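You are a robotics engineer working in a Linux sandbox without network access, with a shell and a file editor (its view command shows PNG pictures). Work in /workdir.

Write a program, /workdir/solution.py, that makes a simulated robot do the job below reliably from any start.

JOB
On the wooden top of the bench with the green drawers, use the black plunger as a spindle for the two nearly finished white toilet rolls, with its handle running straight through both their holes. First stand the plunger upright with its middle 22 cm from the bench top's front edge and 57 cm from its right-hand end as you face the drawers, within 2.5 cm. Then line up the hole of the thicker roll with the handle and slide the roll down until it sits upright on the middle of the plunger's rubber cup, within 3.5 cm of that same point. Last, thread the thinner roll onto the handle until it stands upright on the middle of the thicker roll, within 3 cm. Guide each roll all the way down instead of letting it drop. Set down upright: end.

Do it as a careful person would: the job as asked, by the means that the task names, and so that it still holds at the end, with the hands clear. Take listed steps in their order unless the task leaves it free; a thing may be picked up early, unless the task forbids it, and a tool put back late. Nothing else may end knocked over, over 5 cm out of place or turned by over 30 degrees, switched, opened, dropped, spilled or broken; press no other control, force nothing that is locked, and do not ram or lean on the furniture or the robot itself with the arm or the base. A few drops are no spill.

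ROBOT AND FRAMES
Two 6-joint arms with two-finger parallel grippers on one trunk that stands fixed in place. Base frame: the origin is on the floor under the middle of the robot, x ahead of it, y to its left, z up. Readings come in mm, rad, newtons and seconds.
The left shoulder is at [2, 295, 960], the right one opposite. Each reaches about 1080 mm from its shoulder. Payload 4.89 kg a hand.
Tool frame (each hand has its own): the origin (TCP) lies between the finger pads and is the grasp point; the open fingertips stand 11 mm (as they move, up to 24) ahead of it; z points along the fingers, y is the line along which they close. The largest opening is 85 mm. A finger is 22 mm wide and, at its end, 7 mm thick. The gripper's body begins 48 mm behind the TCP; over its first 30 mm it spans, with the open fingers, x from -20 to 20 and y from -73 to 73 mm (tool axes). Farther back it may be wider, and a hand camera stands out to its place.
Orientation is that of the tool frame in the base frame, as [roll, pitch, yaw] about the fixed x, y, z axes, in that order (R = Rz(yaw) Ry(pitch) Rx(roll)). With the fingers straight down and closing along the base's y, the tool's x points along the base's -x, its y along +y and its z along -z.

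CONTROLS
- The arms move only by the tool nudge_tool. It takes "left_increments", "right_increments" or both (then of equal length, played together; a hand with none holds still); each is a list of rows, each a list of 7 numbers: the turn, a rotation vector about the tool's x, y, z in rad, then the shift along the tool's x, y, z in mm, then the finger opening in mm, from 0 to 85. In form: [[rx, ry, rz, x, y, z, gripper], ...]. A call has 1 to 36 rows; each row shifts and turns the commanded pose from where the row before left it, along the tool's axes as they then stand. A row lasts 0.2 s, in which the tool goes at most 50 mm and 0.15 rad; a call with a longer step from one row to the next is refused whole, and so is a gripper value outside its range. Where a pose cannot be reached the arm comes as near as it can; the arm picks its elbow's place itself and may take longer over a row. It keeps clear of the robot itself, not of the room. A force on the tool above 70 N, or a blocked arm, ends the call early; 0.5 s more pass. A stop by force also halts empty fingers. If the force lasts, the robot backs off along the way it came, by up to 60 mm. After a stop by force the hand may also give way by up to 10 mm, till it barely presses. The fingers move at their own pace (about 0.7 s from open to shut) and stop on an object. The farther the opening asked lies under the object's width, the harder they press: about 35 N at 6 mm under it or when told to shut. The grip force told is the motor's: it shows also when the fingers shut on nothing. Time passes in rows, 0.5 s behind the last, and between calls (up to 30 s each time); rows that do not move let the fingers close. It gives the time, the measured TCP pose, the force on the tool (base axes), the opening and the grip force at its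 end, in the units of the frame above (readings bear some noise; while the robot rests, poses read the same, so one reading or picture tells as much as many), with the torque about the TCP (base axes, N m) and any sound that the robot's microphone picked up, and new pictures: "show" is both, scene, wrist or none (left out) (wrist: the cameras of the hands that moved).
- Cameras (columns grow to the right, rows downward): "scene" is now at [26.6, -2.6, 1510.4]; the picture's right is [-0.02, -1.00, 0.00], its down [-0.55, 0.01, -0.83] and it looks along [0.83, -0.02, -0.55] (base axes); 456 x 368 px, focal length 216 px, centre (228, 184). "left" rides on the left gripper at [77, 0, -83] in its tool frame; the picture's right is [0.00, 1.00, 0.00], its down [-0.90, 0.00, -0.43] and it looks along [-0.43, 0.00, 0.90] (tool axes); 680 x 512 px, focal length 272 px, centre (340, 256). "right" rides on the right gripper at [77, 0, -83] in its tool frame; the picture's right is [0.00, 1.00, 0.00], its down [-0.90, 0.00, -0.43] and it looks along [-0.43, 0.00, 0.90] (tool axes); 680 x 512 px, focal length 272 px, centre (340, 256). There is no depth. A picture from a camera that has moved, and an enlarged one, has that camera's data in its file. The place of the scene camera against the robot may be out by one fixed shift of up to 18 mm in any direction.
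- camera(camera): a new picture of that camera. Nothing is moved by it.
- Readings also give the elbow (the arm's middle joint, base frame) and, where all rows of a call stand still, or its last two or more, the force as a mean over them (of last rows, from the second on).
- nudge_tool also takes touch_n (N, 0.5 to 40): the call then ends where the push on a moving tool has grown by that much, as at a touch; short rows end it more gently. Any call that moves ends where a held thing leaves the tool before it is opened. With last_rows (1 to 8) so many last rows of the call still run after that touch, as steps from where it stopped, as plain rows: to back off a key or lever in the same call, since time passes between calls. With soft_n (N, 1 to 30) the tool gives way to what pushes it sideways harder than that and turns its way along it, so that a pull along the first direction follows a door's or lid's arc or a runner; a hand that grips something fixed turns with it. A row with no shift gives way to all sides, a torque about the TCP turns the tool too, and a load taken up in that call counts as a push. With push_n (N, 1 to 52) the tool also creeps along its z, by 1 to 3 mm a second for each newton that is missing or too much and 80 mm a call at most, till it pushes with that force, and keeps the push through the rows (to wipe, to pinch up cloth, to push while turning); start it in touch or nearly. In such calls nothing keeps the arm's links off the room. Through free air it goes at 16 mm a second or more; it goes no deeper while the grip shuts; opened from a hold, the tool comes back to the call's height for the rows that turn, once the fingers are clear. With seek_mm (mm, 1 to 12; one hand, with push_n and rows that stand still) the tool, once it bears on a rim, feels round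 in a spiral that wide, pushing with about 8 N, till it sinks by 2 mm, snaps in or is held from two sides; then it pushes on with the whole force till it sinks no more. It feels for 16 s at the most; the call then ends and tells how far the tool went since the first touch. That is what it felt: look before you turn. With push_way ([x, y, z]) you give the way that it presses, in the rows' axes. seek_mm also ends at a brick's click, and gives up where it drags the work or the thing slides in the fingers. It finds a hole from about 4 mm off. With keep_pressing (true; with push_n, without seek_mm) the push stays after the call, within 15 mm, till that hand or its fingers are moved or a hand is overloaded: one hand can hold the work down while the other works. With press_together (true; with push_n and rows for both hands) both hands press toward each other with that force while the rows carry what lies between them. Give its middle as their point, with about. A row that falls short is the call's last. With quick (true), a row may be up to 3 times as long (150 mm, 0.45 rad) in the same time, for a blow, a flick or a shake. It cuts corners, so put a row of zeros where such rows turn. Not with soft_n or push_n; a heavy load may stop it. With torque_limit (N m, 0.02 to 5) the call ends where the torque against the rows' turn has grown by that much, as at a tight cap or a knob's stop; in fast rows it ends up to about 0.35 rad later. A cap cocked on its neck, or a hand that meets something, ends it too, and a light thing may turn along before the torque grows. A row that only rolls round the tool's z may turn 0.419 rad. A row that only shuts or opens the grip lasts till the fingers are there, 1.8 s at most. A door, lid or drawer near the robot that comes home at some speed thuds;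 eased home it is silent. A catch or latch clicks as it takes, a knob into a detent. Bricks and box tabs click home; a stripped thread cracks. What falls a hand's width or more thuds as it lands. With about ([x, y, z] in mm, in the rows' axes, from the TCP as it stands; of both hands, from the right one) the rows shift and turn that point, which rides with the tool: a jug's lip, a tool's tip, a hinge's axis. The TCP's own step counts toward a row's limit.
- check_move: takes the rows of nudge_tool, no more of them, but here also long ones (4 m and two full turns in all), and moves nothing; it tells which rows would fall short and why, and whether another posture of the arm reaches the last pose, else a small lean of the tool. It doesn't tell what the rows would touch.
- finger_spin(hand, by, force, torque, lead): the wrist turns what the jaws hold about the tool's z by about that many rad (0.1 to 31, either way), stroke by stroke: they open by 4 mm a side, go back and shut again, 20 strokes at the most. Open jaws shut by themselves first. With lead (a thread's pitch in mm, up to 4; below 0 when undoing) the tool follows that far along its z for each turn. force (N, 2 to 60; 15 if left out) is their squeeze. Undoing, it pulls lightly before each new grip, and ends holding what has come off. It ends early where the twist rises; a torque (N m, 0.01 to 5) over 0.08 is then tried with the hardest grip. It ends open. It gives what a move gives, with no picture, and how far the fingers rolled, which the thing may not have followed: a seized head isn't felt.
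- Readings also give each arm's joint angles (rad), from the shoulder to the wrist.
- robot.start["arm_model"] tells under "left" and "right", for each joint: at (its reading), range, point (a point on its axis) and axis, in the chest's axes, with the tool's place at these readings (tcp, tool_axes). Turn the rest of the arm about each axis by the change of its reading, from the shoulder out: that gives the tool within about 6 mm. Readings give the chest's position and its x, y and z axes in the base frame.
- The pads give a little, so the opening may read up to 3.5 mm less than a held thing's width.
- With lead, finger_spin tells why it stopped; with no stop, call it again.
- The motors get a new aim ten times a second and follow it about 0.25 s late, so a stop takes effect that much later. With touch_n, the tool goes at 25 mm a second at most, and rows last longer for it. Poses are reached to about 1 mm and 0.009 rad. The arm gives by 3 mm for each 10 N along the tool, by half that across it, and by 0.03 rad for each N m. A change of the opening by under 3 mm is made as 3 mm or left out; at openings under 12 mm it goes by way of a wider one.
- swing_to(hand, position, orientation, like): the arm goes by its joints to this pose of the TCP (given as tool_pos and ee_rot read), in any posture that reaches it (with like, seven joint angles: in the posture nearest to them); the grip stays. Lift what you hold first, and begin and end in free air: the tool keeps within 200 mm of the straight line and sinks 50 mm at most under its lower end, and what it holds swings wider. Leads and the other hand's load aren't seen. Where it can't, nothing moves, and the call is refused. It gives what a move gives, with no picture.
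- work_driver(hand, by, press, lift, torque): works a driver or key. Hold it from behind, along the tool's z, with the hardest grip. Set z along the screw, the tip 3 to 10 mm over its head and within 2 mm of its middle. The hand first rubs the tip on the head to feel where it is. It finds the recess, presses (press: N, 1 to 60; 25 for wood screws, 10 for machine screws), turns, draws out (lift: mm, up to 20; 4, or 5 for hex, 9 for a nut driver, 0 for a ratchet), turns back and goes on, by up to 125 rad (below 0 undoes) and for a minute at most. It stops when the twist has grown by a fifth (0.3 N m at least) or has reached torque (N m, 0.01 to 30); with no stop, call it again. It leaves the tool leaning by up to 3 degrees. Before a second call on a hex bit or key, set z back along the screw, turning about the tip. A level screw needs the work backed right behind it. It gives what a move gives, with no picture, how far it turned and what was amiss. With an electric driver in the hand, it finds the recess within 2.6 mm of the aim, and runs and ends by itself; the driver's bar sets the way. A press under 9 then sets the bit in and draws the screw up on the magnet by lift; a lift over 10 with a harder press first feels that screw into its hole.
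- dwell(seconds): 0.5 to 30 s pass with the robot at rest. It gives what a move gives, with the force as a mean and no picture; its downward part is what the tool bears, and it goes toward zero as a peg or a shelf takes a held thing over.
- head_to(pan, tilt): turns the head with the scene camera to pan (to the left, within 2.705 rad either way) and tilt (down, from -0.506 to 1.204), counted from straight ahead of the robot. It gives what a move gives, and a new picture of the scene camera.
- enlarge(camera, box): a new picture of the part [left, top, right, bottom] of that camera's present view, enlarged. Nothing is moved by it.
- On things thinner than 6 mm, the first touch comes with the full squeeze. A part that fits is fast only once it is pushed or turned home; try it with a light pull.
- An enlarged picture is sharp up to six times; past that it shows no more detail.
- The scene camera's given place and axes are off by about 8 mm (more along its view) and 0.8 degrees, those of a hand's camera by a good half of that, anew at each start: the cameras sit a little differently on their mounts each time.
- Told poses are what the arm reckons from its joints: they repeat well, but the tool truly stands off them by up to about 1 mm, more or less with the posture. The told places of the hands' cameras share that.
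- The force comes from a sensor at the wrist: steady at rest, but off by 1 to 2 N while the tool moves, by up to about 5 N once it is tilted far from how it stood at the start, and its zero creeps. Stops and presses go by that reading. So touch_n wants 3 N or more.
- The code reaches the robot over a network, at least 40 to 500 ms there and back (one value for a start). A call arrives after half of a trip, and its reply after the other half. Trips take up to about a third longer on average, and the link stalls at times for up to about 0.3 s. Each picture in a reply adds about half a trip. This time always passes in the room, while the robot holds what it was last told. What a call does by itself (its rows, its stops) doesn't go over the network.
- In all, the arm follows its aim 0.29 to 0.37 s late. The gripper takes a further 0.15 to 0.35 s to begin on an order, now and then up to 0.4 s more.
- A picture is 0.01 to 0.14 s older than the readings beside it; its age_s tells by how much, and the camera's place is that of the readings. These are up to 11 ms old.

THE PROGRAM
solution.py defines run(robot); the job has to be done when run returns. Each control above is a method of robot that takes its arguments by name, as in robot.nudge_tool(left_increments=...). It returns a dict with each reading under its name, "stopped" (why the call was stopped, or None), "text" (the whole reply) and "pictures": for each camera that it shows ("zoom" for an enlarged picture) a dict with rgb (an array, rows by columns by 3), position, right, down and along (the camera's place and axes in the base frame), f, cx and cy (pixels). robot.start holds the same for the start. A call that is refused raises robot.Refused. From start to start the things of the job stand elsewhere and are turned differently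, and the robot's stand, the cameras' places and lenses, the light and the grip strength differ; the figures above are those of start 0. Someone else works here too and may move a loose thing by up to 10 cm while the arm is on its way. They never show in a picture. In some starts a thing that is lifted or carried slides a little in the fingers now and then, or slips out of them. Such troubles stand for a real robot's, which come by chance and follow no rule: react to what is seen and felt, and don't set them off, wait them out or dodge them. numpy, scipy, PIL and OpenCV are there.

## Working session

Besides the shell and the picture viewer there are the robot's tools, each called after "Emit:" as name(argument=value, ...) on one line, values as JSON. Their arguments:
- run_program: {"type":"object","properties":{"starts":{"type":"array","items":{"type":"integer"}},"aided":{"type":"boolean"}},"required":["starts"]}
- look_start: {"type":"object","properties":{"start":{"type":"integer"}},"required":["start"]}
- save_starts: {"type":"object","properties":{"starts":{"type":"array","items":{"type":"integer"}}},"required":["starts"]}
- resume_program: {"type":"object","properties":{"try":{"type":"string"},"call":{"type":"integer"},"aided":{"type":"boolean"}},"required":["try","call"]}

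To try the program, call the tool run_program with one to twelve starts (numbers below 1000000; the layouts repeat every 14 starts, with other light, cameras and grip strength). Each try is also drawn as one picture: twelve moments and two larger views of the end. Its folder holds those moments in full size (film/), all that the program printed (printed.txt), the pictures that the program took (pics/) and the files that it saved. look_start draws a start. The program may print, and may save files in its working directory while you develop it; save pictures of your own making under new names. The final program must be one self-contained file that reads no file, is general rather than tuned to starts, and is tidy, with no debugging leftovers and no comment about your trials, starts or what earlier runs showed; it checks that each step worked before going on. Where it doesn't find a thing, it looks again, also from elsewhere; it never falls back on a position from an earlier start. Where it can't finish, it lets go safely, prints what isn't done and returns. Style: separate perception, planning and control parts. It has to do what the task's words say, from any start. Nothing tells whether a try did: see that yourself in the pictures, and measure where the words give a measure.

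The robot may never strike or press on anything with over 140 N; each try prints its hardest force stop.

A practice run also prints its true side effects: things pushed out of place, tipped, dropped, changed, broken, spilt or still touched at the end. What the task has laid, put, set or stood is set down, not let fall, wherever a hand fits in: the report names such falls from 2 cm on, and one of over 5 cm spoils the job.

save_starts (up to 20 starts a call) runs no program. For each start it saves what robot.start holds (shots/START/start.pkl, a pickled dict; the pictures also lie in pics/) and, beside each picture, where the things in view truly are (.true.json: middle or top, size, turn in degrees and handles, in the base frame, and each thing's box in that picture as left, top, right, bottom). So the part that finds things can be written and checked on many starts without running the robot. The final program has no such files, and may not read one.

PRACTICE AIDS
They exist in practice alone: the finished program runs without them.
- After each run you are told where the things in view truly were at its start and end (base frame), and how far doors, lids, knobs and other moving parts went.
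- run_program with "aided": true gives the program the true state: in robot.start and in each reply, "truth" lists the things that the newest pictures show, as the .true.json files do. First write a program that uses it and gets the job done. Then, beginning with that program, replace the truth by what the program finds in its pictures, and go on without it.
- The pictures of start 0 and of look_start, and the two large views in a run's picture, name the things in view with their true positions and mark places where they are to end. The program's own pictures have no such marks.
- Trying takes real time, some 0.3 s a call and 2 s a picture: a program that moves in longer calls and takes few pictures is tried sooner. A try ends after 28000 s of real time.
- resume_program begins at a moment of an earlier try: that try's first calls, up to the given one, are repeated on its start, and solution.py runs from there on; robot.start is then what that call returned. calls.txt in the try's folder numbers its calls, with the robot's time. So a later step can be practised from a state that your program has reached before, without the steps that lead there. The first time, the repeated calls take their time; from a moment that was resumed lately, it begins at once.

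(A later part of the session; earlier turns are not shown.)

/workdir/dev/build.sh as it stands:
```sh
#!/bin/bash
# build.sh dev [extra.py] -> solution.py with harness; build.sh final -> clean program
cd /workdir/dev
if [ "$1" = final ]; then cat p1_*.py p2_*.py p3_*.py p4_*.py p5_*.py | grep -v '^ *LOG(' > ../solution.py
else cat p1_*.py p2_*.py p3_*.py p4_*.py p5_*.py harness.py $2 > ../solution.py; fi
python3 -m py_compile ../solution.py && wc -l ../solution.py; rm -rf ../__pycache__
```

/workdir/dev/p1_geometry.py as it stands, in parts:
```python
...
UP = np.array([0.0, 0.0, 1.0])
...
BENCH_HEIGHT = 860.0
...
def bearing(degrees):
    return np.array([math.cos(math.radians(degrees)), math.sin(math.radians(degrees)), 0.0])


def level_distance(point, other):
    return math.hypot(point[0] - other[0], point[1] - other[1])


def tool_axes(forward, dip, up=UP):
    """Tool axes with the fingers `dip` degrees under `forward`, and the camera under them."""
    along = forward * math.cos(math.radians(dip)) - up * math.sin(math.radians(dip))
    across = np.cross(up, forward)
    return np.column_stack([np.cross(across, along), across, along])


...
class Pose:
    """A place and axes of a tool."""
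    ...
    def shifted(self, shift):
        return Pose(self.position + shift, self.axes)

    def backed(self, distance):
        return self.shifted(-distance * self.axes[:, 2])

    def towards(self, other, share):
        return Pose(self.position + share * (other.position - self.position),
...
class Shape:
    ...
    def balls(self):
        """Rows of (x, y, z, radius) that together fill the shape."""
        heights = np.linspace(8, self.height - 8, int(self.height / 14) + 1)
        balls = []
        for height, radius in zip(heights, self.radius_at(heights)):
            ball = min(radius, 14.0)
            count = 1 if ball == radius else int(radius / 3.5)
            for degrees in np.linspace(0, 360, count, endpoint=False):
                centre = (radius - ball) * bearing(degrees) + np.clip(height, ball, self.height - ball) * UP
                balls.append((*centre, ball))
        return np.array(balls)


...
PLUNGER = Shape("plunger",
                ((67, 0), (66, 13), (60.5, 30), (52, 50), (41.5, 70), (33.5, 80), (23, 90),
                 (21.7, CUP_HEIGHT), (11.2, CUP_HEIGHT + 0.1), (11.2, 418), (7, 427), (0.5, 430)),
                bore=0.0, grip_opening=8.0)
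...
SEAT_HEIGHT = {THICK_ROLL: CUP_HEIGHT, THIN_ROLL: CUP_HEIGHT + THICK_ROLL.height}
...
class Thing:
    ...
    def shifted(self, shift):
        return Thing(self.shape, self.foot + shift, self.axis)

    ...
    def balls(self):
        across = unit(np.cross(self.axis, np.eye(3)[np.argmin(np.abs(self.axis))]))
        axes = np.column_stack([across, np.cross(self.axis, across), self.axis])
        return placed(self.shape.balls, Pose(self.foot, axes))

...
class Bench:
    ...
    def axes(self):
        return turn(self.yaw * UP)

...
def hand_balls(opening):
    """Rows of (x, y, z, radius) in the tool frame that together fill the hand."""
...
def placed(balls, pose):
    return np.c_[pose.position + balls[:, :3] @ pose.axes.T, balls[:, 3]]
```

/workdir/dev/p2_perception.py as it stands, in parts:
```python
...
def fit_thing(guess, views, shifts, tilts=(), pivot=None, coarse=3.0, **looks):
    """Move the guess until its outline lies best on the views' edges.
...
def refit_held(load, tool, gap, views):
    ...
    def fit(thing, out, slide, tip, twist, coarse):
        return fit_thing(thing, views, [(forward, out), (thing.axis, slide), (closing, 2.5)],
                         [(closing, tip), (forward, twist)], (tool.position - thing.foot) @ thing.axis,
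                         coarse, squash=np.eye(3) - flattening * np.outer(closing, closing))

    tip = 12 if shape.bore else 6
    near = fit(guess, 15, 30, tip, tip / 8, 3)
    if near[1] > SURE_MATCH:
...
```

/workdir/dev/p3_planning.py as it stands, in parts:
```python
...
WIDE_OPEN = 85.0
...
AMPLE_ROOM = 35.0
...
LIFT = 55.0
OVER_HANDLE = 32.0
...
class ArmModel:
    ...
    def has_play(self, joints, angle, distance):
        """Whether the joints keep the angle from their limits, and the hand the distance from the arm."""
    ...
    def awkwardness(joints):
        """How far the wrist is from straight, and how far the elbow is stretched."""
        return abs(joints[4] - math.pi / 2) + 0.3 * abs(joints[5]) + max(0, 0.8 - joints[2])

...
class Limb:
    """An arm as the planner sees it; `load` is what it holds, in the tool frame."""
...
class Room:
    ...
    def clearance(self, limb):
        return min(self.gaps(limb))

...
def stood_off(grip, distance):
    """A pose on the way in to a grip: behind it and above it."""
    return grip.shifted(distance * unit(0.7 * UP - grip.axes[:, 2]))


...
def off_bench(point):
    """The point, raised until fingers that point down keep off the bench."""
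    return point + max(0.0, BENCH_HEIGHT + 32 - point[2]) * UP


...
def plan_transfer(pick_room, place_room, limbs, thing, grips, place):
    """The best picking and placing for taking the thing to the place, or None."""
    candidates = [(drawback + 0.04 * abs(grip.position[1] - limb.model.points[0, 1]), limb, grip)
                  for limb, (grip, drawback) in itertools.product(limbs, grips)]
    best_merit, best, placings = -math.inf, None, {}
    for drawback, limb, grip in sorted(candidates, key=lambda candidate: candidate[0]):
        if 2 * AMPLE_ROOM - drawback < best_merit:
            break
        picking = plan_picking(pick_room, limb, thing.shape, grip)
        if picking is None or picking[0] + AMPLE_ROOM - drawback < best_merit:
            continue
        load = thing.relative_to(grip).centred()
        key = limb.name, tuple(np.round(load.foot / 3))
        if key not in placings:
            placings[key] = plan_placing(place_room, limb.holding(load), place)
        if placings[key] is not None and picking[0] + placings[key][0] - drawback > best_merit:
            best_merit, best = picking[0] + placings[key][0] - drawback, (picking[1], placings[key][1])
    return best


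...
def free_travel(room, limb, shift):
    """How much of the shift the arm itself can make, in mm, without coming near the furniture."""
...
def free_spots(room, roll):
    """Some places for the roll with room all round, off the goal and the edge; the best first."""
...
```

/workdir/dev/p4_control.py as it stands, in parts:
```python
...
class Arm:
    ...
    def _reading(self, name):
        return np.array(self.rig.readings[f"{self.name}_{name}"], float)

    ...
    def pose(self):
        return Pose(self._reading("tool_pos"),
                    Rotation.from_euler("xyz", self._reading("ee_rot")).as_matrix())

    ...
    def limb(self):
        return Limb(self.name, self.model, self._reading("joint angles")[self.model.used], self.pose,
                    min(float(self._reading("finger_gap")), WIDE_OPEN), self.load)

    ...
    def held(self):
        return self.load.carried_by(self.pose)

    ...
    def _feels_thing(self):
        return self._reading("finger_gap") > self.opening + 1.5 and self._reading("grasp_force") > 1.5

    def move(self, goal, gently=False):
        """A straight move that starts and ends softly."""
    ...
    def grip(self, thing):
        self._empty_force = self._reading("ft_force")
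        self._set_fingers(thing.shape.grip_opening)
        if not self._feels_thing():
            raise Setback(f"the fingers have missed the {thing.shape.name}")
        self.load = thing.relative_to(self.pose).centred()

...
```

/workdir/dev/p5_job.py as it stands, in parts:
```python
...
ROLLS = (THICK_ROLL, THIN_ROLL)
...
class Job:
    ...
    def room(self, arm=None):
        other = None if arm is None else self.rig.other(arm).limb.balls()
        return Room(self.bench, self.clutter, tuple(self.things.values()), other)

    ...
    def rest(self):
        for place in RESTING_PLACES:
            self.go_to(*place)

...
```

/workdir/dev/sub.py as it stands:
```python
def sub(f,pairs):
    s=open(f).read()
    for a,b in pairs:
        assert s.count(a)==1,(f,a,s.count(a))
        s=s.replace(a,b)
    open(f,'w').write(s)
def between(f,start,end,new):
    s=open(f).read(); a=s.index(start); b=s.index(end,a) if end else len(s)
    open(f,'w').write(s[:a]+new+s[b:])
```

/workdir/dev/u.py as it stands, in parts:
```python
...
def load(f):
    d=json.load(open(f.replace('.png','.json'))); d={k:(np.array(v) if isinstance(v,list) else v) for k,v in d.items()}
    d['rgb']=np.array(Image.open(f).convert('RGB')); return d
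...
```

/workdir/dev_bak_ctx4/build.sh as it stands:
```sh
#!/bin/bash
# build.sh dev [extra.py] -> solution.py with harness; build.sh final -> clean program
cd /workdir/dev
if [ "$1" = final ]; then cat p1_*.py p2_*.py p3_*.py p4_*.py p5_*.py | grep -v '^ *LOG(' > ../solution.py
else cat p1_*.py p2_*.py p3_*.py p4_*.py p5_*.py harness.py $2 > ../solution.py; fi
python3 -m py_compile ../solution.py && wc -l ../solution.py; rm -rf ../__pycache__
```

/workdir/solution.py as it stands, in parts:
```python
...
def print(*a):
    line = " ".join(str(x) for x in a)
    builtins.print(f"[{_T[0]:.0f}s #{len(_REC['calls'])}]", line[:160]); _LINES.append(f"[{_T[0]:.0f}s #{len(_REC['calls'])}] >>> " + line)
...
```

Emit:
run_program(starts=[108,3,6], aided=true)

```text
start 108: the program ran to its end; ended at 370 s after 180 calls; force stops 0; side effects: none; picture: runs/021_start108/film.png
truly, at the start (base frame, mm): plunger middle [730.0, 290.0, 1075.0], turned 180.0 degrees; care bench top [869.0, 700.0, 860.0], turned -90.0 degrees; toilet roll middle [634.0, -250.0, 909.0], turned -90.0 degrees; roll end middle [680.0, 50.0, 910.0], turned 180.0 degrees
truly, at the end (base frame, mm): plunger middle [797.0, 98.0, 1075.0], turned 166.0 degrees; care bench top [869.0, 700.0, 860.0], turned -90.0 degrees; toilet roll middle [796.0, 98.0, 1025.0], turned -63.0 degrees; roll end middle [801.0, 98.0, 1124.0], turned -180.0 degrees
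truly, parts that move: sanitiser box start button slides from 0 (shut) to 3 (open) mm: -0 at the start, -0 to -0 on the way, -0 at the end; face steamer switch slides from 0 (shut) to 16 (open) mm: 0 at the start, 0 to 0 on the way, 0 at the end; curling wand switch slides from 0 (shut) to 26 (open) mm: 0 at the start, 0 to 0 on the way, 0 at the end; sanitiser box lid turns from 0 (shut) to 105 (open) degrees: -0 at the start, -0 to -0 on the way, -0 at the end; water alarm cover turns from 0 (shut) to 110 (open) degrees: -0 at the start, -0 to -0 on the way, -0 at the end; water alarm test button slides from 0 (shut) to 3 (open) mm: -0 at the start, -0 to -0 on the way, -0 at the end; battery tester test button slides from 0 (shut) to 3 (open) mm: -0 at the start, -0 to -0 on the way, -0 at the end; gifts drawer slides from 0 (shut) to 350 (open) mm: 0 at the start, 0 to 0 on the way, 0 at the end
[35s #17] Standing the plunger on its spot.
[64s #32] FORCED SLIDE
[69s #35] The plunger has slid down in the fingers.
[127s #61] Threading the thicker roll.
[221s #109] Threading the thinner roll.
[249s #123] Setback: the thinner roll has slipped out of the fingers.
[284s #138] Threading the thinner roll.
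[370s #180] Done: the plunger stands 3 mm from its spot, with both rolls on it.

start 3: the program ran to its end; ended at 290 s after 153 calls; force stops 0; side effects: none; picture: runs/021_start3/film.png
truly, at the start (base frame, mm): plunger middle [718.0, 286.0, 1075.0], turned -2.0 degrees; care bench top [869.0, 600.0, 860.0], turned -90.0 degrees; toilet roll middle [691.0, -190.0, 909.0], turned -107.0 degrees; roll end middle [668.0, -68.0, 910.0], turned -131.0 degrees
truly, at the end (base frame, mm): plunger middle [802.0, -3.0, 1075.0], turned -23.0 degrees; care bench top [869.0, 600.0, 860.0], turned -90.0 degrees; toilet roll middle [801.0, -3.0, 1025.0], turned -107.0 degrees; roll end middle [802.0, -4.0, 1124.0], turned -131.0 degrees
truly, parts that move: sanitiser box start button slides from 0 (shut) to 3 (open) mm: -0 at the start, -0 to -0 on the way, -0 at the end; face steamer switch slides from 0 (shut) to 16 (open) mm: 0 at the start, 0 to 0 on the way, 0 at the end; sanitiser box lid turns from 0 (shut) to 105 (open) degrees: -0 at the start, -0 to -0 on the way, -0 at the end; water alarm cover turns from 0 (shut) to 110 (open) degrees: -0 at the start, -0 to -0 on the way, -0 at the end; water alarm test button slides from 0 (shut) to 3 (open) mm: -0 at the start, -0 to -0 on the way, -0 at the end; curling wand switch slides from 0 (shut) to 26 (open) mm: 0 at the start, 0 to 0 on the way, 0 at the end; battery tester test button slides from 0 (shut) to 3 (open) mm: -0 at the start, -0 to -0 on the way, -0 at the end; battery tester cover turns from 0 (shut) to 110 (open) degrees: -0 at the start, -0 to -0 on the way, -0 at the end
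[35s #18] Standing the plunger on its spot.
[63s #33] FORCED SLIDE
[67s #36] The plunger has slid down in the fingers.
[126s #63] Threading the thicker roll.
[210s #110] Threading the thinner roll.
[290s #153] Done: the plunger stands 4 mm from its spot, with both rolls on it.

start 6: the program ran to its end; ended at 290 s after 154 calls; force stops 0; side effects: none; picture: runs/021_start6/film.png
truly, at the start (base frame, mm): plunger middle [730.0, 190.0, 1075.0], turned 180.0 degrees; care bench top [869.0, 600.0, 860.0], turned -90.0 degrees; toilet roll middle [823.0, -232.0, 909.0], turned 107.0 degrees; roll end middle [680.0, -50.0, 910.0], turned 180.0 degrees
truly, at the end (base frame, mm): plunger middle [797.0, -5.0, 1075.0], turned 177.0 degrees; care bench top [869.0, 600.0, 860.0], turned -90.0 degrees; toilet roll middle [795.0, -5.0, 1025.0], turned 151.0 degrees; roll end middle [794.0, -4.0, 1124.0], turned 175.0 degrees
truly, parts that move: sanitiser box start button slides from 0 (shut) to 3 (open) mm: -0 at the start, -0 to -0 on the way, -0 at the end; face steamer switch slides from 0 (shut) to 16 (open) mm: 0 at the start, 0 to 0 on the way, 0 at the end; sanitiser box lid turns from 0 (shut) to 105 (open) degrees: -0 at the start, -0 to -0 on the way, -0 at the end; water alarm cover turns from 0 (shut) to 110 (open) degrees: -0 at the start, -0 to -0 on the way, -0 at the end; water alarm test button slides from 0 (shut) to 3 (open) mm: -0 at the start, -0 to -0 on the way, -0 at the end; battery tester test button slides from 0 (shut) to 3 (open) mm: -0 at the start, -0 to -0 on the way, -0 at the end; battery tester cover turns from 0 (shut) to 110 (open) degrees: -0 at the start, -0 to -0 on the way, -0 at the end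; curling wand switch slides from 0 (shut) to 26 (open) mm: 0 at the start, 0 to 0 on the way, 0 at the end
[36s #19] Standing the plunger on its spot.
[64s #34] FORCED SLIDE
[68s #37] The plunger has slid down in the fingers.
[124s #64] Threading the thicker roll.
[210s #111] Threading the thinner roll.
[290s #154] Done: the plunger stands 4 mm from its spot, with both rolls on it.
```

```bash
cd /workdir; sed -n '/Standing the plunger/,/Threading the thicker/p' runs/021_start108/log.txt | grep -v search | cut -c1-200 | head -60
```

```text
[35s #17] >>> Standing the plunger on its spot.
[35s #17] plan  {'plan': ('left', array([ 731.,  291., 1090.]), array([ 0.77,  0.  , -0.64]), 85.0, array([799., 100., 860.]), -15)}
[44s #18]     right rows 14 -> [ 714.  -48. 1079.] gap 85.2 0.1N f [-1.2, -1.8, -0.3]  
[47s #19]     left rows 11 -> [ 646.  290. 1237.] gap 85.2 0.1N f [0.6, 0.3, -1.4]  
[47s #20] confirm plunger [ 728.1  290.9 1075. ] lean 0.0 ERR [-1.9  0.9  0. ] tilt 0 {'match': 0.58, 'colour': 0.27}
[49s #21]     left rows 4 -> [ 669.  291. 1194.] gap 85.2 0.0N f [0.6, 0.6, -1.5]  
[49s #22] confirm plunger [ 727.5  290.6 1075. ] lean 0.0 ERR [-2.5  0.6  0. ] tilt 0 {'match': 0.58, 'colour': 0.31}
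[51s #23]     left rows 4 -> [ 688.  291. 1159.] gap 85.2 0.1N f [1.1, 0.8, -1.7]  
[51s #24] confirm plunger [ 728.8  290.6 1075. ] lean 0.0 ERR [-1.2  0.6  0. ] tilt 0 {'match': 0.58, 'colour': 0.3}
[53s #25]     left rows 4 -> [ 706.  291. 1130.] gap 85.2 0.0N f [0.7, 0.3, -1.5]  
[53s #26] confirm plunger [ 728.4  290.9 1075. ] lean 0.0 ERR [-1.6  0.9  0. ] tilt 0 {'match': 0.58, 'colour': 0.3}
[55s #27]     left rows 4 -> [ 729.  291. 1090.] gap 85.2 0.1N f [0.7, 0.5, -1.4]  
[55s #28] confirm plunger [ 729.4  290.6 1075. ] lean 0.0 ERR [-0.6  0.6  0. ] tilt 0 {'match': 0.56, 'colour': 0.35}
[58s #29]     left rows 1 -> [ 729.  290. 1090.] gap 18.9 22.1N f [0.1, -0.7, -1.0]  
[59s #30]     left rows 5 -> [ 728.  291. 1144.] gap 18.9 23.3N f [0.8, 0.4, -5.1]  
[61s #31]     left rows 2 -> [ 729.  291. 1144.] gap 18.9 22.5N f [0.7, 0.4, -5.0] touch 
[64s #32]     left rows 8 -> [ 750.  234. 1145.] gap 18.9 22.3N f [0.9, 0.6, -4.7] touch 
[64s #32] >>> FORCED SLIDE
[66s #33]     left rows 1 -> [ 750.  234. 1145.] gap 25.2 0.1N f [0.6, 0.8, -1.7]  
[68s #34]     left rows 1 -> [ 749.  234. 1145.] gap 18.9 22.1N f [0.5, 0.3, -1.7]  
[69s #35]     left rows 16 -> [ 752.  228. 1146.] gap 18.9 21.9N f [0.1, 1.1, -0.7] touch stopped in row 2 (left hand): the force on the tool changed by as much
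[69s #35] >>> The plunger has slid down in the fingers.
[71s #36]     left rows 5 -> [ 751.  228. 1201.] gap 18.9 22.4N f [0.6, 0.6, -4.9]  
[72s #37]     left rows 2 -> [ 752.  228. 1201.] gap 18.9 21.6N f [0.4, 0.5, -5.2] touch 
[79s #38]     left rows 15 -> [ 800.  101. 1203.] gap 18.9 21.6N f [0.8, 0.5, -4.7] touch 
[79s #40] held plunger [ 801.7  102.  1133.3] lean 1.0 ERR [1.7 0.  1.3] tilt 1 {'match': 0.66}
[82s #41]     left rows 2 -> [ 796.   99. 1203.] gap 18.9 22.2N f [0.6, 0.9, -4.8]  
[82s #43] held plunger [ 799.2   99.3 1132.1] lean 0.3 ERR [1.2 0.3 0.1] tilt 0 {'match': 0.69}
[92s #44]     left rows 33 -> [ 796.   98. 1145.] gap 18.9 21.6N f [1.0, 0.5, -3.9] touch stopped in row 33 (left hand): the force on the tool changed by as muc
[92s #46] held plunger [ 798.7   98.7 1075.2] lean 0.1 ERR [1.7 0.7 0.2] tilt 0 {'match': 0.67}
[96s #47]     left rows 1 -> [ 796.   98. 1145.] gap 85.2 0.0N f [0.8, 0.7, -1.2]  
[99s #48]     left rows 12 -> [ 713.  122. 1292.] gap 85.2 0.1N f [0.7, 0.4, -1.9]  
[103s #49]     right rows 18 -> [ 555.  -70. 1310.] gap 85.2 0.2N f [0.1, 0.2, -0.1]  
[107s #51]     right rows 11 -> [ 552. -370. 1310.] gap 85.2 0.0N f [0.0, 0.2, 0.3]  
[110s #53]     left rows 12 -> [ 529.  229. 1311.] gap 85.2 0.1N f [0.0, -0.1, 0.0]  
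[114s #55]     left rows 12 -> [ 555.  531. 1310.] gap 85.2 0.1N f [0.2, -0.4, 0.2]  
[114s #56] seat thicker roll [ 785.9  109.8 1015.6] lean 0.0 ERR [151.9 359.8 106.6] tilt 0 {'match': 0.17, 'white': 0.0}
[114s #56] seat thinner roll [ 785.9   96.2 1125.7] lean 0.0 ERR [105.9  46.2 215.7] tilt 0 {'match': 0.27, 'white': 0.0}
[121s #57]     right rows 13 -> [ 708.  -70. 1198.] gap 85.2 0.2N f [-0.1, -0.3, 0.3]  
[124s #59]     right rows 9 -> [ 688. -300. 1200.] gap 85.2 0.1N f [0.2, 0.0, 0.1]  
[127s #61]     right rows 9 -> [ 489. -269. 1279.] gap 85.2 0.0N f [0.0, -1.2, 1.1]  
[127s #61] seat thicker roll [ 785.9  110.7 1019. ] lean 0.0 ERR [151.9 360.7 110. ] tilt 0 {'match': 0.19, 'white': 0.0}
[127s #61] seat thinner roll [ 802.4   86.7 1117.6] lean 0.0 ERR [122.4  36.7 207.5] tilt 0 {'match': 0.3, 'white': 0.0}
[127s #61] >>> Threading the thicker roll.
```

View /workdir/runs/021_start108/film.png

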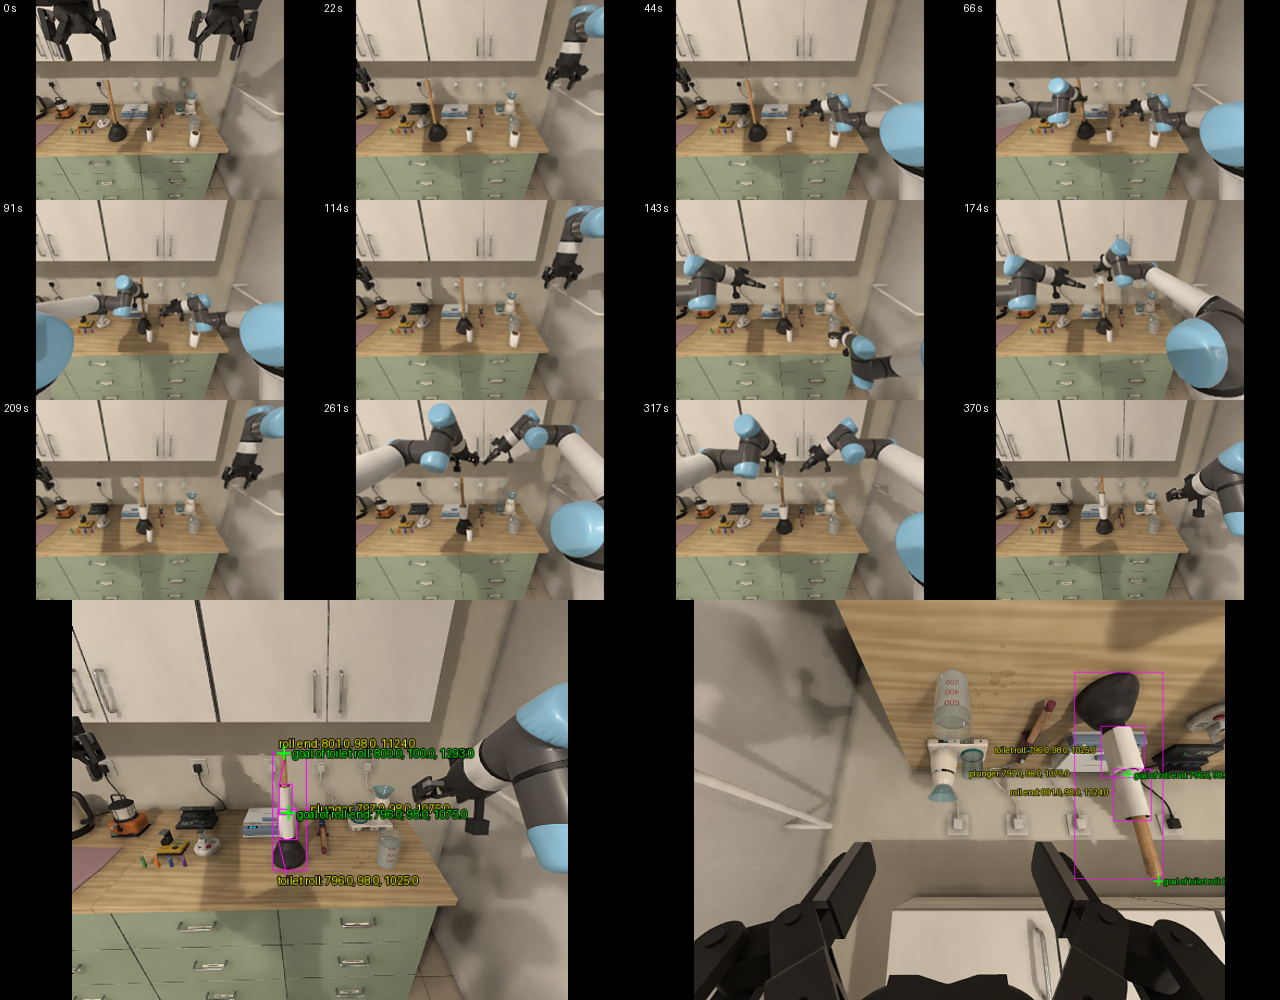

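```bash
cd /workdir/dev; grep -n '.\{101,\}' p[1-5]_*.py | grep -v 'LOG(' ; ./build.sh final; python3 - <<'EOF'
import ast,re,collections
src=open('/workdir/solution.py').read()
t=ast.parse(src)
defs=[]
for n in ast.walk(t):
    if isinstance(n,(ast.FunctionDef,ast.ClassDef)): defs.append(n.name)
for n in t.body:
    if isinstance(n,ast.Assign):
        for x in n.targets:
            if isinstance(x,ast.Name): defs.append(x.id)
    if isinstance(n,(ast.Import,ast.ImportFrom)):
        defs+= [a.asname or a.name for a in n.names]
words=collections.Counter(re.findall(r'[A-Za-z_][A-Za-z_0-9]*',src))
print([d for d in defs if words[d]<2])
# unused locals / args
for f in ast.walk(t):
    if isinstance(f,ast.FunctionDef):
        st={x.id for x in ast.walk(f) if isinstance(x,ast.Name) and isinstance(x.ctx,ast.Store)}|{a.arg for a in f.args.args}
        ld={x.id for x in ast.walk(f) if isinstance(x,ast.Name) and isinstance(x.ctx,ast.Load)}
        u=st-ld-{'_','self'}
        if u: print(f.name,u)
at=collections.Counter()
st=set()
for x in ast.walk(t):
    if isinstance(x,ast.Attribute):
        if isinstance(x.ctx,ast.Store): st.add(x.attr)
        else: at[x.attr]+=1
print([a for a in st if not at[a]])
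EOF
```

```text
p1_geometry.py:112:                centre = (radius - ball) * bearing(degrees) + np.clip(height, ball, self.height - ball) * UP
p2_perception.py:88:            dx, dy = (blur / 8 * cv2.Sobel(smooth, cv2.CV_32F, *order) for order in np.eye(2, dtype=int))
p2_perception.py:210:        self.points, self.normals, self.valid = (np.concatenate(part, axis=1) for part in zip(*parts))
p2_perception.py:234:        valid = np.broadcast_to(end_on > 0.15, side_seen.shape) if bore else (end_on > 0) != side_seen
p2_perception.py:253:        blur = 0.8 * 2 ** int(np.clip(round(math.log2(0.75 * max(step, shape.roughness) * scale)), 0, 3))
p2_perception.py:338:    """Refine a load between the fingers: they keep it centred, but it may slide, tip and flatten."""
p2_perception.py:347:                         [(closing, tip), (forward, twist)], (tool.position - thing.foot) @ thing.axis,
p2_perception.py:432:    """A lying roll with its axis towards the end that was up: it topples away from where it stood."""
p3_planning.py:75:            joints = np.r_[np.clip(joints, self.low, self.high)[:5], math.remainder(joints[5], math.tau)]
p3_planning.py:79:        """Whether the joints keep the angle from their limits, and the hand the distance from the arm."""
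p3_planning.py:81:        forearm = np.c_[np.vstack([np.linspace(points[2], points[3], 12), points[4]]), np.full(13, 46)]
p3_planning.py:133:        return np.vstack([self.model.balls(self.joints), placed(hand_balls(self.opening), self.pose)])
p3_planning.py:142:    """All that an arm has to keep clear of. Until the clutter is known, the bench counts as full."""
p3_planning.py:170:        """The arm's distances from the furniture and from all else. A resting load may touch down."""
p3_planning.py:193:            merits.append(min(rest, 2 * furniture, AMPLE_ROOM) - 9 * limb.model.awkwardness(moved.joints))
p3_planning.py:201:        if not (moved and limb.model.has_play(moved.joints, 0.05, 38) and room.clearance(moved) >= margin):
p3_planning.py:226:        return np.linalg.norm(legs, axis=1).sum() + (1.5 * slanting + 10 * outside if limb.load else 0)
p3_planning.py:275:            yield (Pose(off_bench(thing.at(height + extra)), tilt @ tool_axes(-UP, dip, thing.axis)),
p3_planning.py:303:        return BENCH_HEIGHT + PLUNGER.height + OVER_HANDLE - self.foot[2] if self.threading else LIFT
p3_planning.py:321:        poses = [stood_off(grip, distance) for distance in approach[::-1]] + [grip.shifted(LIFT * UP)]
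p3_planning.py:361:            best_merit, best = picking[0] + placings[key][0] - drawback, (picking[1], placings[key][1])
p3_planning.py:366:    """The best picking, from either end, with which a lying roll can be laid down further on, or None."""
p3_planning.py:388:            options.append((merit + 40 * crossing + 40 * (crossing > 0.75) - distance / 20 - dip / 10, pose))
p3_planning.py:393:    """Whether the arm keeps off the furniture, and the hand off the handle, with the load set down."""
p4_control.py:66:        return Limb(self.name, self.model, self._reading("joint angles")[self.model.used], self.pose,
p4_control.py:84:        """Go through the poses, a row to each, and come to rest. Returns why it stopped, or None."""
p4_control.py:96:        if self.load is not None and ("left the tool" in (stopped or "") or not self._feels_thing()):
p4_control.py:101:        return self._reading("finger_gap") > self.opening + 1.5 and self._reading("grasp_force") > 1.5
p5_job.py:66:            arm.move(arm.pose.shifted(free_travel(self.room(arm), arm.limb, rise * UP) * UP), gently=True)
p5_job.py:223:                placing = replace(placing, foot=self.things[PLUNGER].at(SEAT_HEIGHT[arm.load.shape]))
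p5_job.py:227:            if (level_distance(arm.held.foot, placing.foot) < leeway * (2.5 if placing.threading else 4)
p5_job.py:278:        """Stand a roll on a free spot, where it is easy to take. Returns whether there was a way."""
p5_job.py:289:        """Lay a lying roll where it can be gripped for threading. Returns whether there was a way."""
p5_job.py:308:        """Stand aside a loose roll that is within that space of the thing. Returns whether one was."""
p5_job.py:309:        rolls = (self.things[shape] for shape in ROLLS if shape in self.things and shape is not thing.shape)
p5_job.py:369:        """Stand the plunger on its spot or a roll on a free one; failing that, on what is under it."""
p5_job.py:374:            spots = [self.bench.goal] if arm.load.shape is PLUNGER else free_spots(self.room(), arm.held)
1712 ../solution.py
['backed']
[]
```

```bash
cd /workdir/dev; mkdir -p ../dev_bak_ctx6; cp p[1-5]_*.py ../dev_bak_ctx6/; python3 - <<'EOF'
from sub import sub
sub('p1_geometry.py',[
('''    def backed(self, distance):
        return self.shifted(-distance * self.axes[:, 2])

''',''),
('''            for degrees in np.linspace(0, 360, count, endpoint=False):
                centre = (radius - ball) * bearing(degrees) + np.clip(height, ball, self.height - ball) * UP
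                balls.append((*centre, ball))
''','''            level = np.clip(height, ball, self.height - ball)
            for degrees in np.linspace(0, 360, count, endpoint=False):
                balls.append((*((radius - ball) * bearing(degrees) + level * UP), ball))
'''),
])
sub('p2_perception.py',[
('''            dx, dy = (blur / 8 * cv2.Sobel(smooth, cv2.CV_32F, *order) for order in np.eye(2, dtype=int))
''','''            dx = blur / 8 * cv2.Sobel(smooth, cv2.CV_32F, 1, 0)
            dy = blur / 8 * cv2.Sobel(smooth, cv2.CV_32F, 0, 1)
'''),
('''        self.points, self.normals, self.valid = (np.concatenate(part, axis=1) for part in zip(*parts))
''','''        self.points, self.normals, self.valid = (np.concatenate(part, axis=1)
                                                 for part in zip(*parts))
'''),
('''        valid = np.broadcast_to(end_on > 0.15, side_seen.shape) if bore else (end_on > 0) != side_seen
        return points, normals, valid
''','''        if bore:
            return points, normals, np.broadcast_to(end_on > 0.15, side_seen.shape)
        return points, normals, (end_on > 0) != side_seen
'''),
('''        blur = 0.8 * 2 ** int(np.clip(round(math.log2(0.75 * max(step, shape.roughness) * scale)), 0, 3))
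''','''        octave = round(math.log2(0.75 * max(step, shape.roughness) * scale))
        blur = 0.8 * 2 ** int(np.clip(octave, 0, 3))
'''),
('''    """Refine a load between the fingers: they keep it centred, but it may slide, tip and flatten."""''',
 '''    """Refine a load: the fingers keep it centred, but it may slide, tip and flatten."""'''),
('''        return fit_thing(thing, views, [(forward, out), (thing.axis, slide), (closing, 2.5)],
                         [(closing, tip), (forward, twist)], (tool.position - thing.foot) @ thing.axis,
                         coarse, squash=np.eye(3) - flattening * np.outer(closing, closing))
''','''        return fit_thing(thing, views,
                         shifts=[(forward, out), (thing.axis, slide), (closing, 2.5)],
                         tilts=[(closing, tip), (forward, twist)],
                         pivot=(tool.position - thing.foot) @ thing.axis, coarse=coarse,
                         squash=np.eye(3) - flattening * np.outer(closing, closing))
'''),
('''    """A lying roll with its axis towards the end that was up: it topples away from where it stood."""''',
 '''    """A lying roll with its axis towards its former top, which points away from where it stood."""'''),
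])
sub('p3_planning.py',[
('''            joints = np.r_[np.clip(joints, self.low, self.high)[:5], math.remainder(joints[5], math.tau)]
''','''            joints[:5] = np.clip(joints, self.low, self.high)[:5]
            joints[5] = math.remainder(joints[5], math.tau)
'''),
('''        """Whether the joints keep the angle from their limits, and the hand the distance from the arm."""''',
 '''        """Whether the joints keep that angle from their limits, and the hand keeps off the arm."""'''),
('''        forearm = np.c_[np.vstack([np.linspace(points[2], points[3], 12), points[4]]), np.full(13, 46)]
''','''        centres = np.vstack([np.linspace(points[2], points[3], 12), points[4]])
        forearm = np.c_[centres, np.full(len(centres), 46)]
'''),
('''        return np.vstack([self.model.balls(self.joints), placed(hand_balls(self.opening), self.pose)])
''','''        hand = placed(hand_balls(self.opening), self.pose)
        return np.vstack([self.model.balls(self.joints), hand])
'''),
('''    """All that an arm has to keep clear of. Until the clutter is known, the bench counts as full."""''',
 '''    """All that an arm must keep clear of. Until the clutter is known, the bench counts as full."""'''),
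('''        """The arm's distances from the furniture and from all else. A resting load may touch down."""''',
 '''        """The arm's distances from the furniture and from all else. A resting load may touch."""'''),
('''            merits.append(min(rest, 2 * furniture, AMPLE_ROOM) - 9 * limb.model.awkwardness(moved.joints))
''','''            roominess = min(rest, 2 * furniture, AMPLE_ROOM)
            merits.append(roominess - 9 * limb.model.awkwardness(moved.joints))
'''),
('''        if not (moved and limb.model.has_play(moved.joints, 0.05, 38) and room.clearance(moved) >= margin):
''','''        if (moved is None or not limb.model.has_play(moved.joints, 0.05, 38)
                or room.clearance(moved) < margin):
'''),
('''        return np.linalg.norm(legs, axis=1).sum() + (1.5 * slanting + 10 * outside if limb.load else 0)
''','''        length = np.linalg.norm(legs, axis=1).sum()
        return length + 1.5 * slanting + 10 * outside if limb.load else length
'''),
('''            yield (Pose(off_bench(thing.at(height + extra)), tilt @ tool_axes(-UP, dip, thing.axis)),
                   max(0, 24 - dip) + abs(extra) / 2 + abs(lean) + 2 * abs(skew))
''','''            grip = Pose(off_bench(thing.at(height + extra)), tilt @ tool_axes(-UP, dip, thing.axis))
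            yield grip, max(0, 24 - dip) + abs(extra) / 2 + abs(lean) + 2 * abs(skew)
'''),
('''        return BENCH_HEIGHT + PLUNGER.height + OVER_HANDLE - self.foot[2] if self.threading else LIFT
''','''        if self.threading:
            return BENCH_HEIGHT + PLUNGER.height + OVER_HANDLE - self.foot[2]
        return LIFT
'''),
('''        poses = [stood_off(grip, distance) for distance in approach[::-1]] + [grip.shifted(LIFT * UP)]
        merit = room.merit(replace(limb, opening=spread), poses)
''','''        stops = [stood_off(grip, distance) for distance in approach[::-1]]
        merit = room.merit(replace(limb, opening=spread), stops + [grip.shifted(LIFT * UP)])
'''),
('''        if placings[key] is not None and picking[0] + placings[key][0] - drawback > best_merit:
            best_merit, best = picking[0] + placings[key][0] - drawback, (picking[1], placings[key][1])
''','''        placing = placings[key]
        if placing is not None and picking[0] + placing[0] - drawback > best_merit:
            best_merit, best = picking[0] + placing[0] - drawback, (picking[1], placing[1])
'''),
('''    """The best picking, from either end, with which a lying roll can be laid down further on, or None."""''',
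 '''    """The best picking, from either end, for laying a lying roll down further on, or None."""'''),
('''            options.append((merit + 40 * crossing + 40 * (crossing > 0.75) - distance / 20 - dip / 10, pose))
''','''            sight = 40 * crossing + 40 * (crossing > 0.75) - distance / 20 - dip / 10
            options.append((merit + sight, pose))
'''),
('''    """Whether the arm keeps off the furniture, and the hand off the handle, with the load set down."""''',
 '''    """Whether, with the load down, the arm keeps off the furniture and the hand off the handle."""'''),
])
sub('p4_control.py',[
('''        return Limb(self.name, self.model, self._reading("joint angles")[self.model.used], self.pose,
                    min(float(self._reading("finger_gap")), WIDE_OPEN), self.load)
''','''        joints = self._reading("joint angles")[self.model.used]
        opening = min(float(self._reading("finger_gap")), WIDE_OPEN)
        return Limb(self.name, self.model, joints, self.pose, opening, self.load)
'''),
('''        """Go through the poses, a row to each, and come to rest. Returns why it stopped, or None."""''',
 '''        """Go through the poses, a row each, and come to rest. Returns why it stopped, or None."""'''),
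('''        if self.load is not None and ("left the tool" in (stopped or "") or not self._feels_thing()):
''','''        if self.load is None:
            return
        if "left the tool" in (stopped or "") or not self._feels_thing():
'''),
('''        return self._reading("finger_gap") > self.opening + 1.5 and self._reading("grasp_force") > 1.5
''','''        return (self._reading("finger_gap") > self.opening + 1.5
                and self._reading("grasp_force") > 1.5)
'''),
])
sub('p5_job.py',[
('''            arm.move(arm.pose.shifted(free_travel(self.room(arm), arm.limb, rise * UP) * UP), gently=True)
''','''            rise = free_travel(self.room(arm), arm.limb, rise * UP)
            arm.move(arm.pose.shifted(rise * UP), gently=True)
'''),
('''                placing = replace(placing, foot=self.things[PLUNGER].at(SEAT_HEIGHT[arm.load.shape]))
''','''                seat = self.things[PLUNGER].at(SEAT_HEIGHT[arm.load.shape])
                placing = replace(placing, foot=seat)
'''),
('''            if (level_distance(arm.held.foot, placing.foot) < leeway * (2.5 if placing.threading else 4)
                    and arm.held.lean < 1.5 + leeway):
''','''            miss = level_distance(arm.held.foot, placing.foot)
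            if miss < leeway * (2.5 if placing.threading else 4) and arm.held.lean < 1.5 + leeway:
'''),
('''        """Stand a roll on a free spot, where it is easy to take. Returns whether there was a way."""''',
 '''        """Stand a roll on a free spot, where it is easy to take. Returns whether it could."""'''),
('''        """Lay a lying roll where it can be gripped for threading. Returns whether there was a way."""''',
 '''        """Lay a lying roll where it can be gripped for threading. Returns whether it could."""'''),
('''        """Stand aside a loose roll that is within that space of the thing. Returns whether one was."""
        rolls = (self.things[shape] for shape in ROLLS if shape in self.things and shape is not thing.shape)
''','''        """Stand aside a loose roll within that space of the thing. Returns whether it did."""
        rolls = (self.things[shape] for shape in ROLLS
                 if shape in self.things and shape is not thing.shape)
'''),
('''        """Stand the plunger on its spot or a roll on a free one; failing that, on what is under it."""''',
 '''        """Stand the plunger on its spot or a roll on a free one, or else on what is under it."""'''),
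('''            spots = [self.bench.goal] if arm.load.shape is PLUNGER else free_spots(self.room(), arm.held)
''','''            is_plunger = arm.load.shape is PLUNGER
            spots = [self.bench.goal] if is_plunger else free_spots(self.room(), arm.held)
'''),
])
EOF
grep -n '.\{101,\}' p[1-5]_*.py | grep -v 'LOG('; grep -n "backed" *.py; sed -n 60,78p p3_planning.py
```

```text
    def solve(self, pose, joints):
        """The joint angles for the pose that lie next to the given ones, or None.

        The last joint goes the other way round where it can't reach the pose the short way.
        """
        lever = 300.0
        for _ in range(25):
            points, axes, tool = self._frames(joints)
            miss = np.r_[pose.position - tool.position,
                         lever * tool.axes @ turn_between(tool.axes, pose.axes)]
            if np.linalg.norm(miss) < 1:
                return joints
            effect = np.c_[np.cross(axes, tool.position - points), lever * axes]
            step = np.linalg.solve(effect @ effect.T + 50 * np.eye(len(joints)), effect @ miss)
            joints = joints + step * min(1, 0.4 / np.abs(step).max())
            joints[:5] = np.clip(joints, self.low, self.high)[:5]
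            joints[5] = math.remainder(joints[5], math.tau)
        return None
```

```bash
cd /workdir/dev; ./build.sh final; grep -n "LOG\|pickle\|open(\|truth" ../solution.py
```

```text
1733 ../solution.py
```

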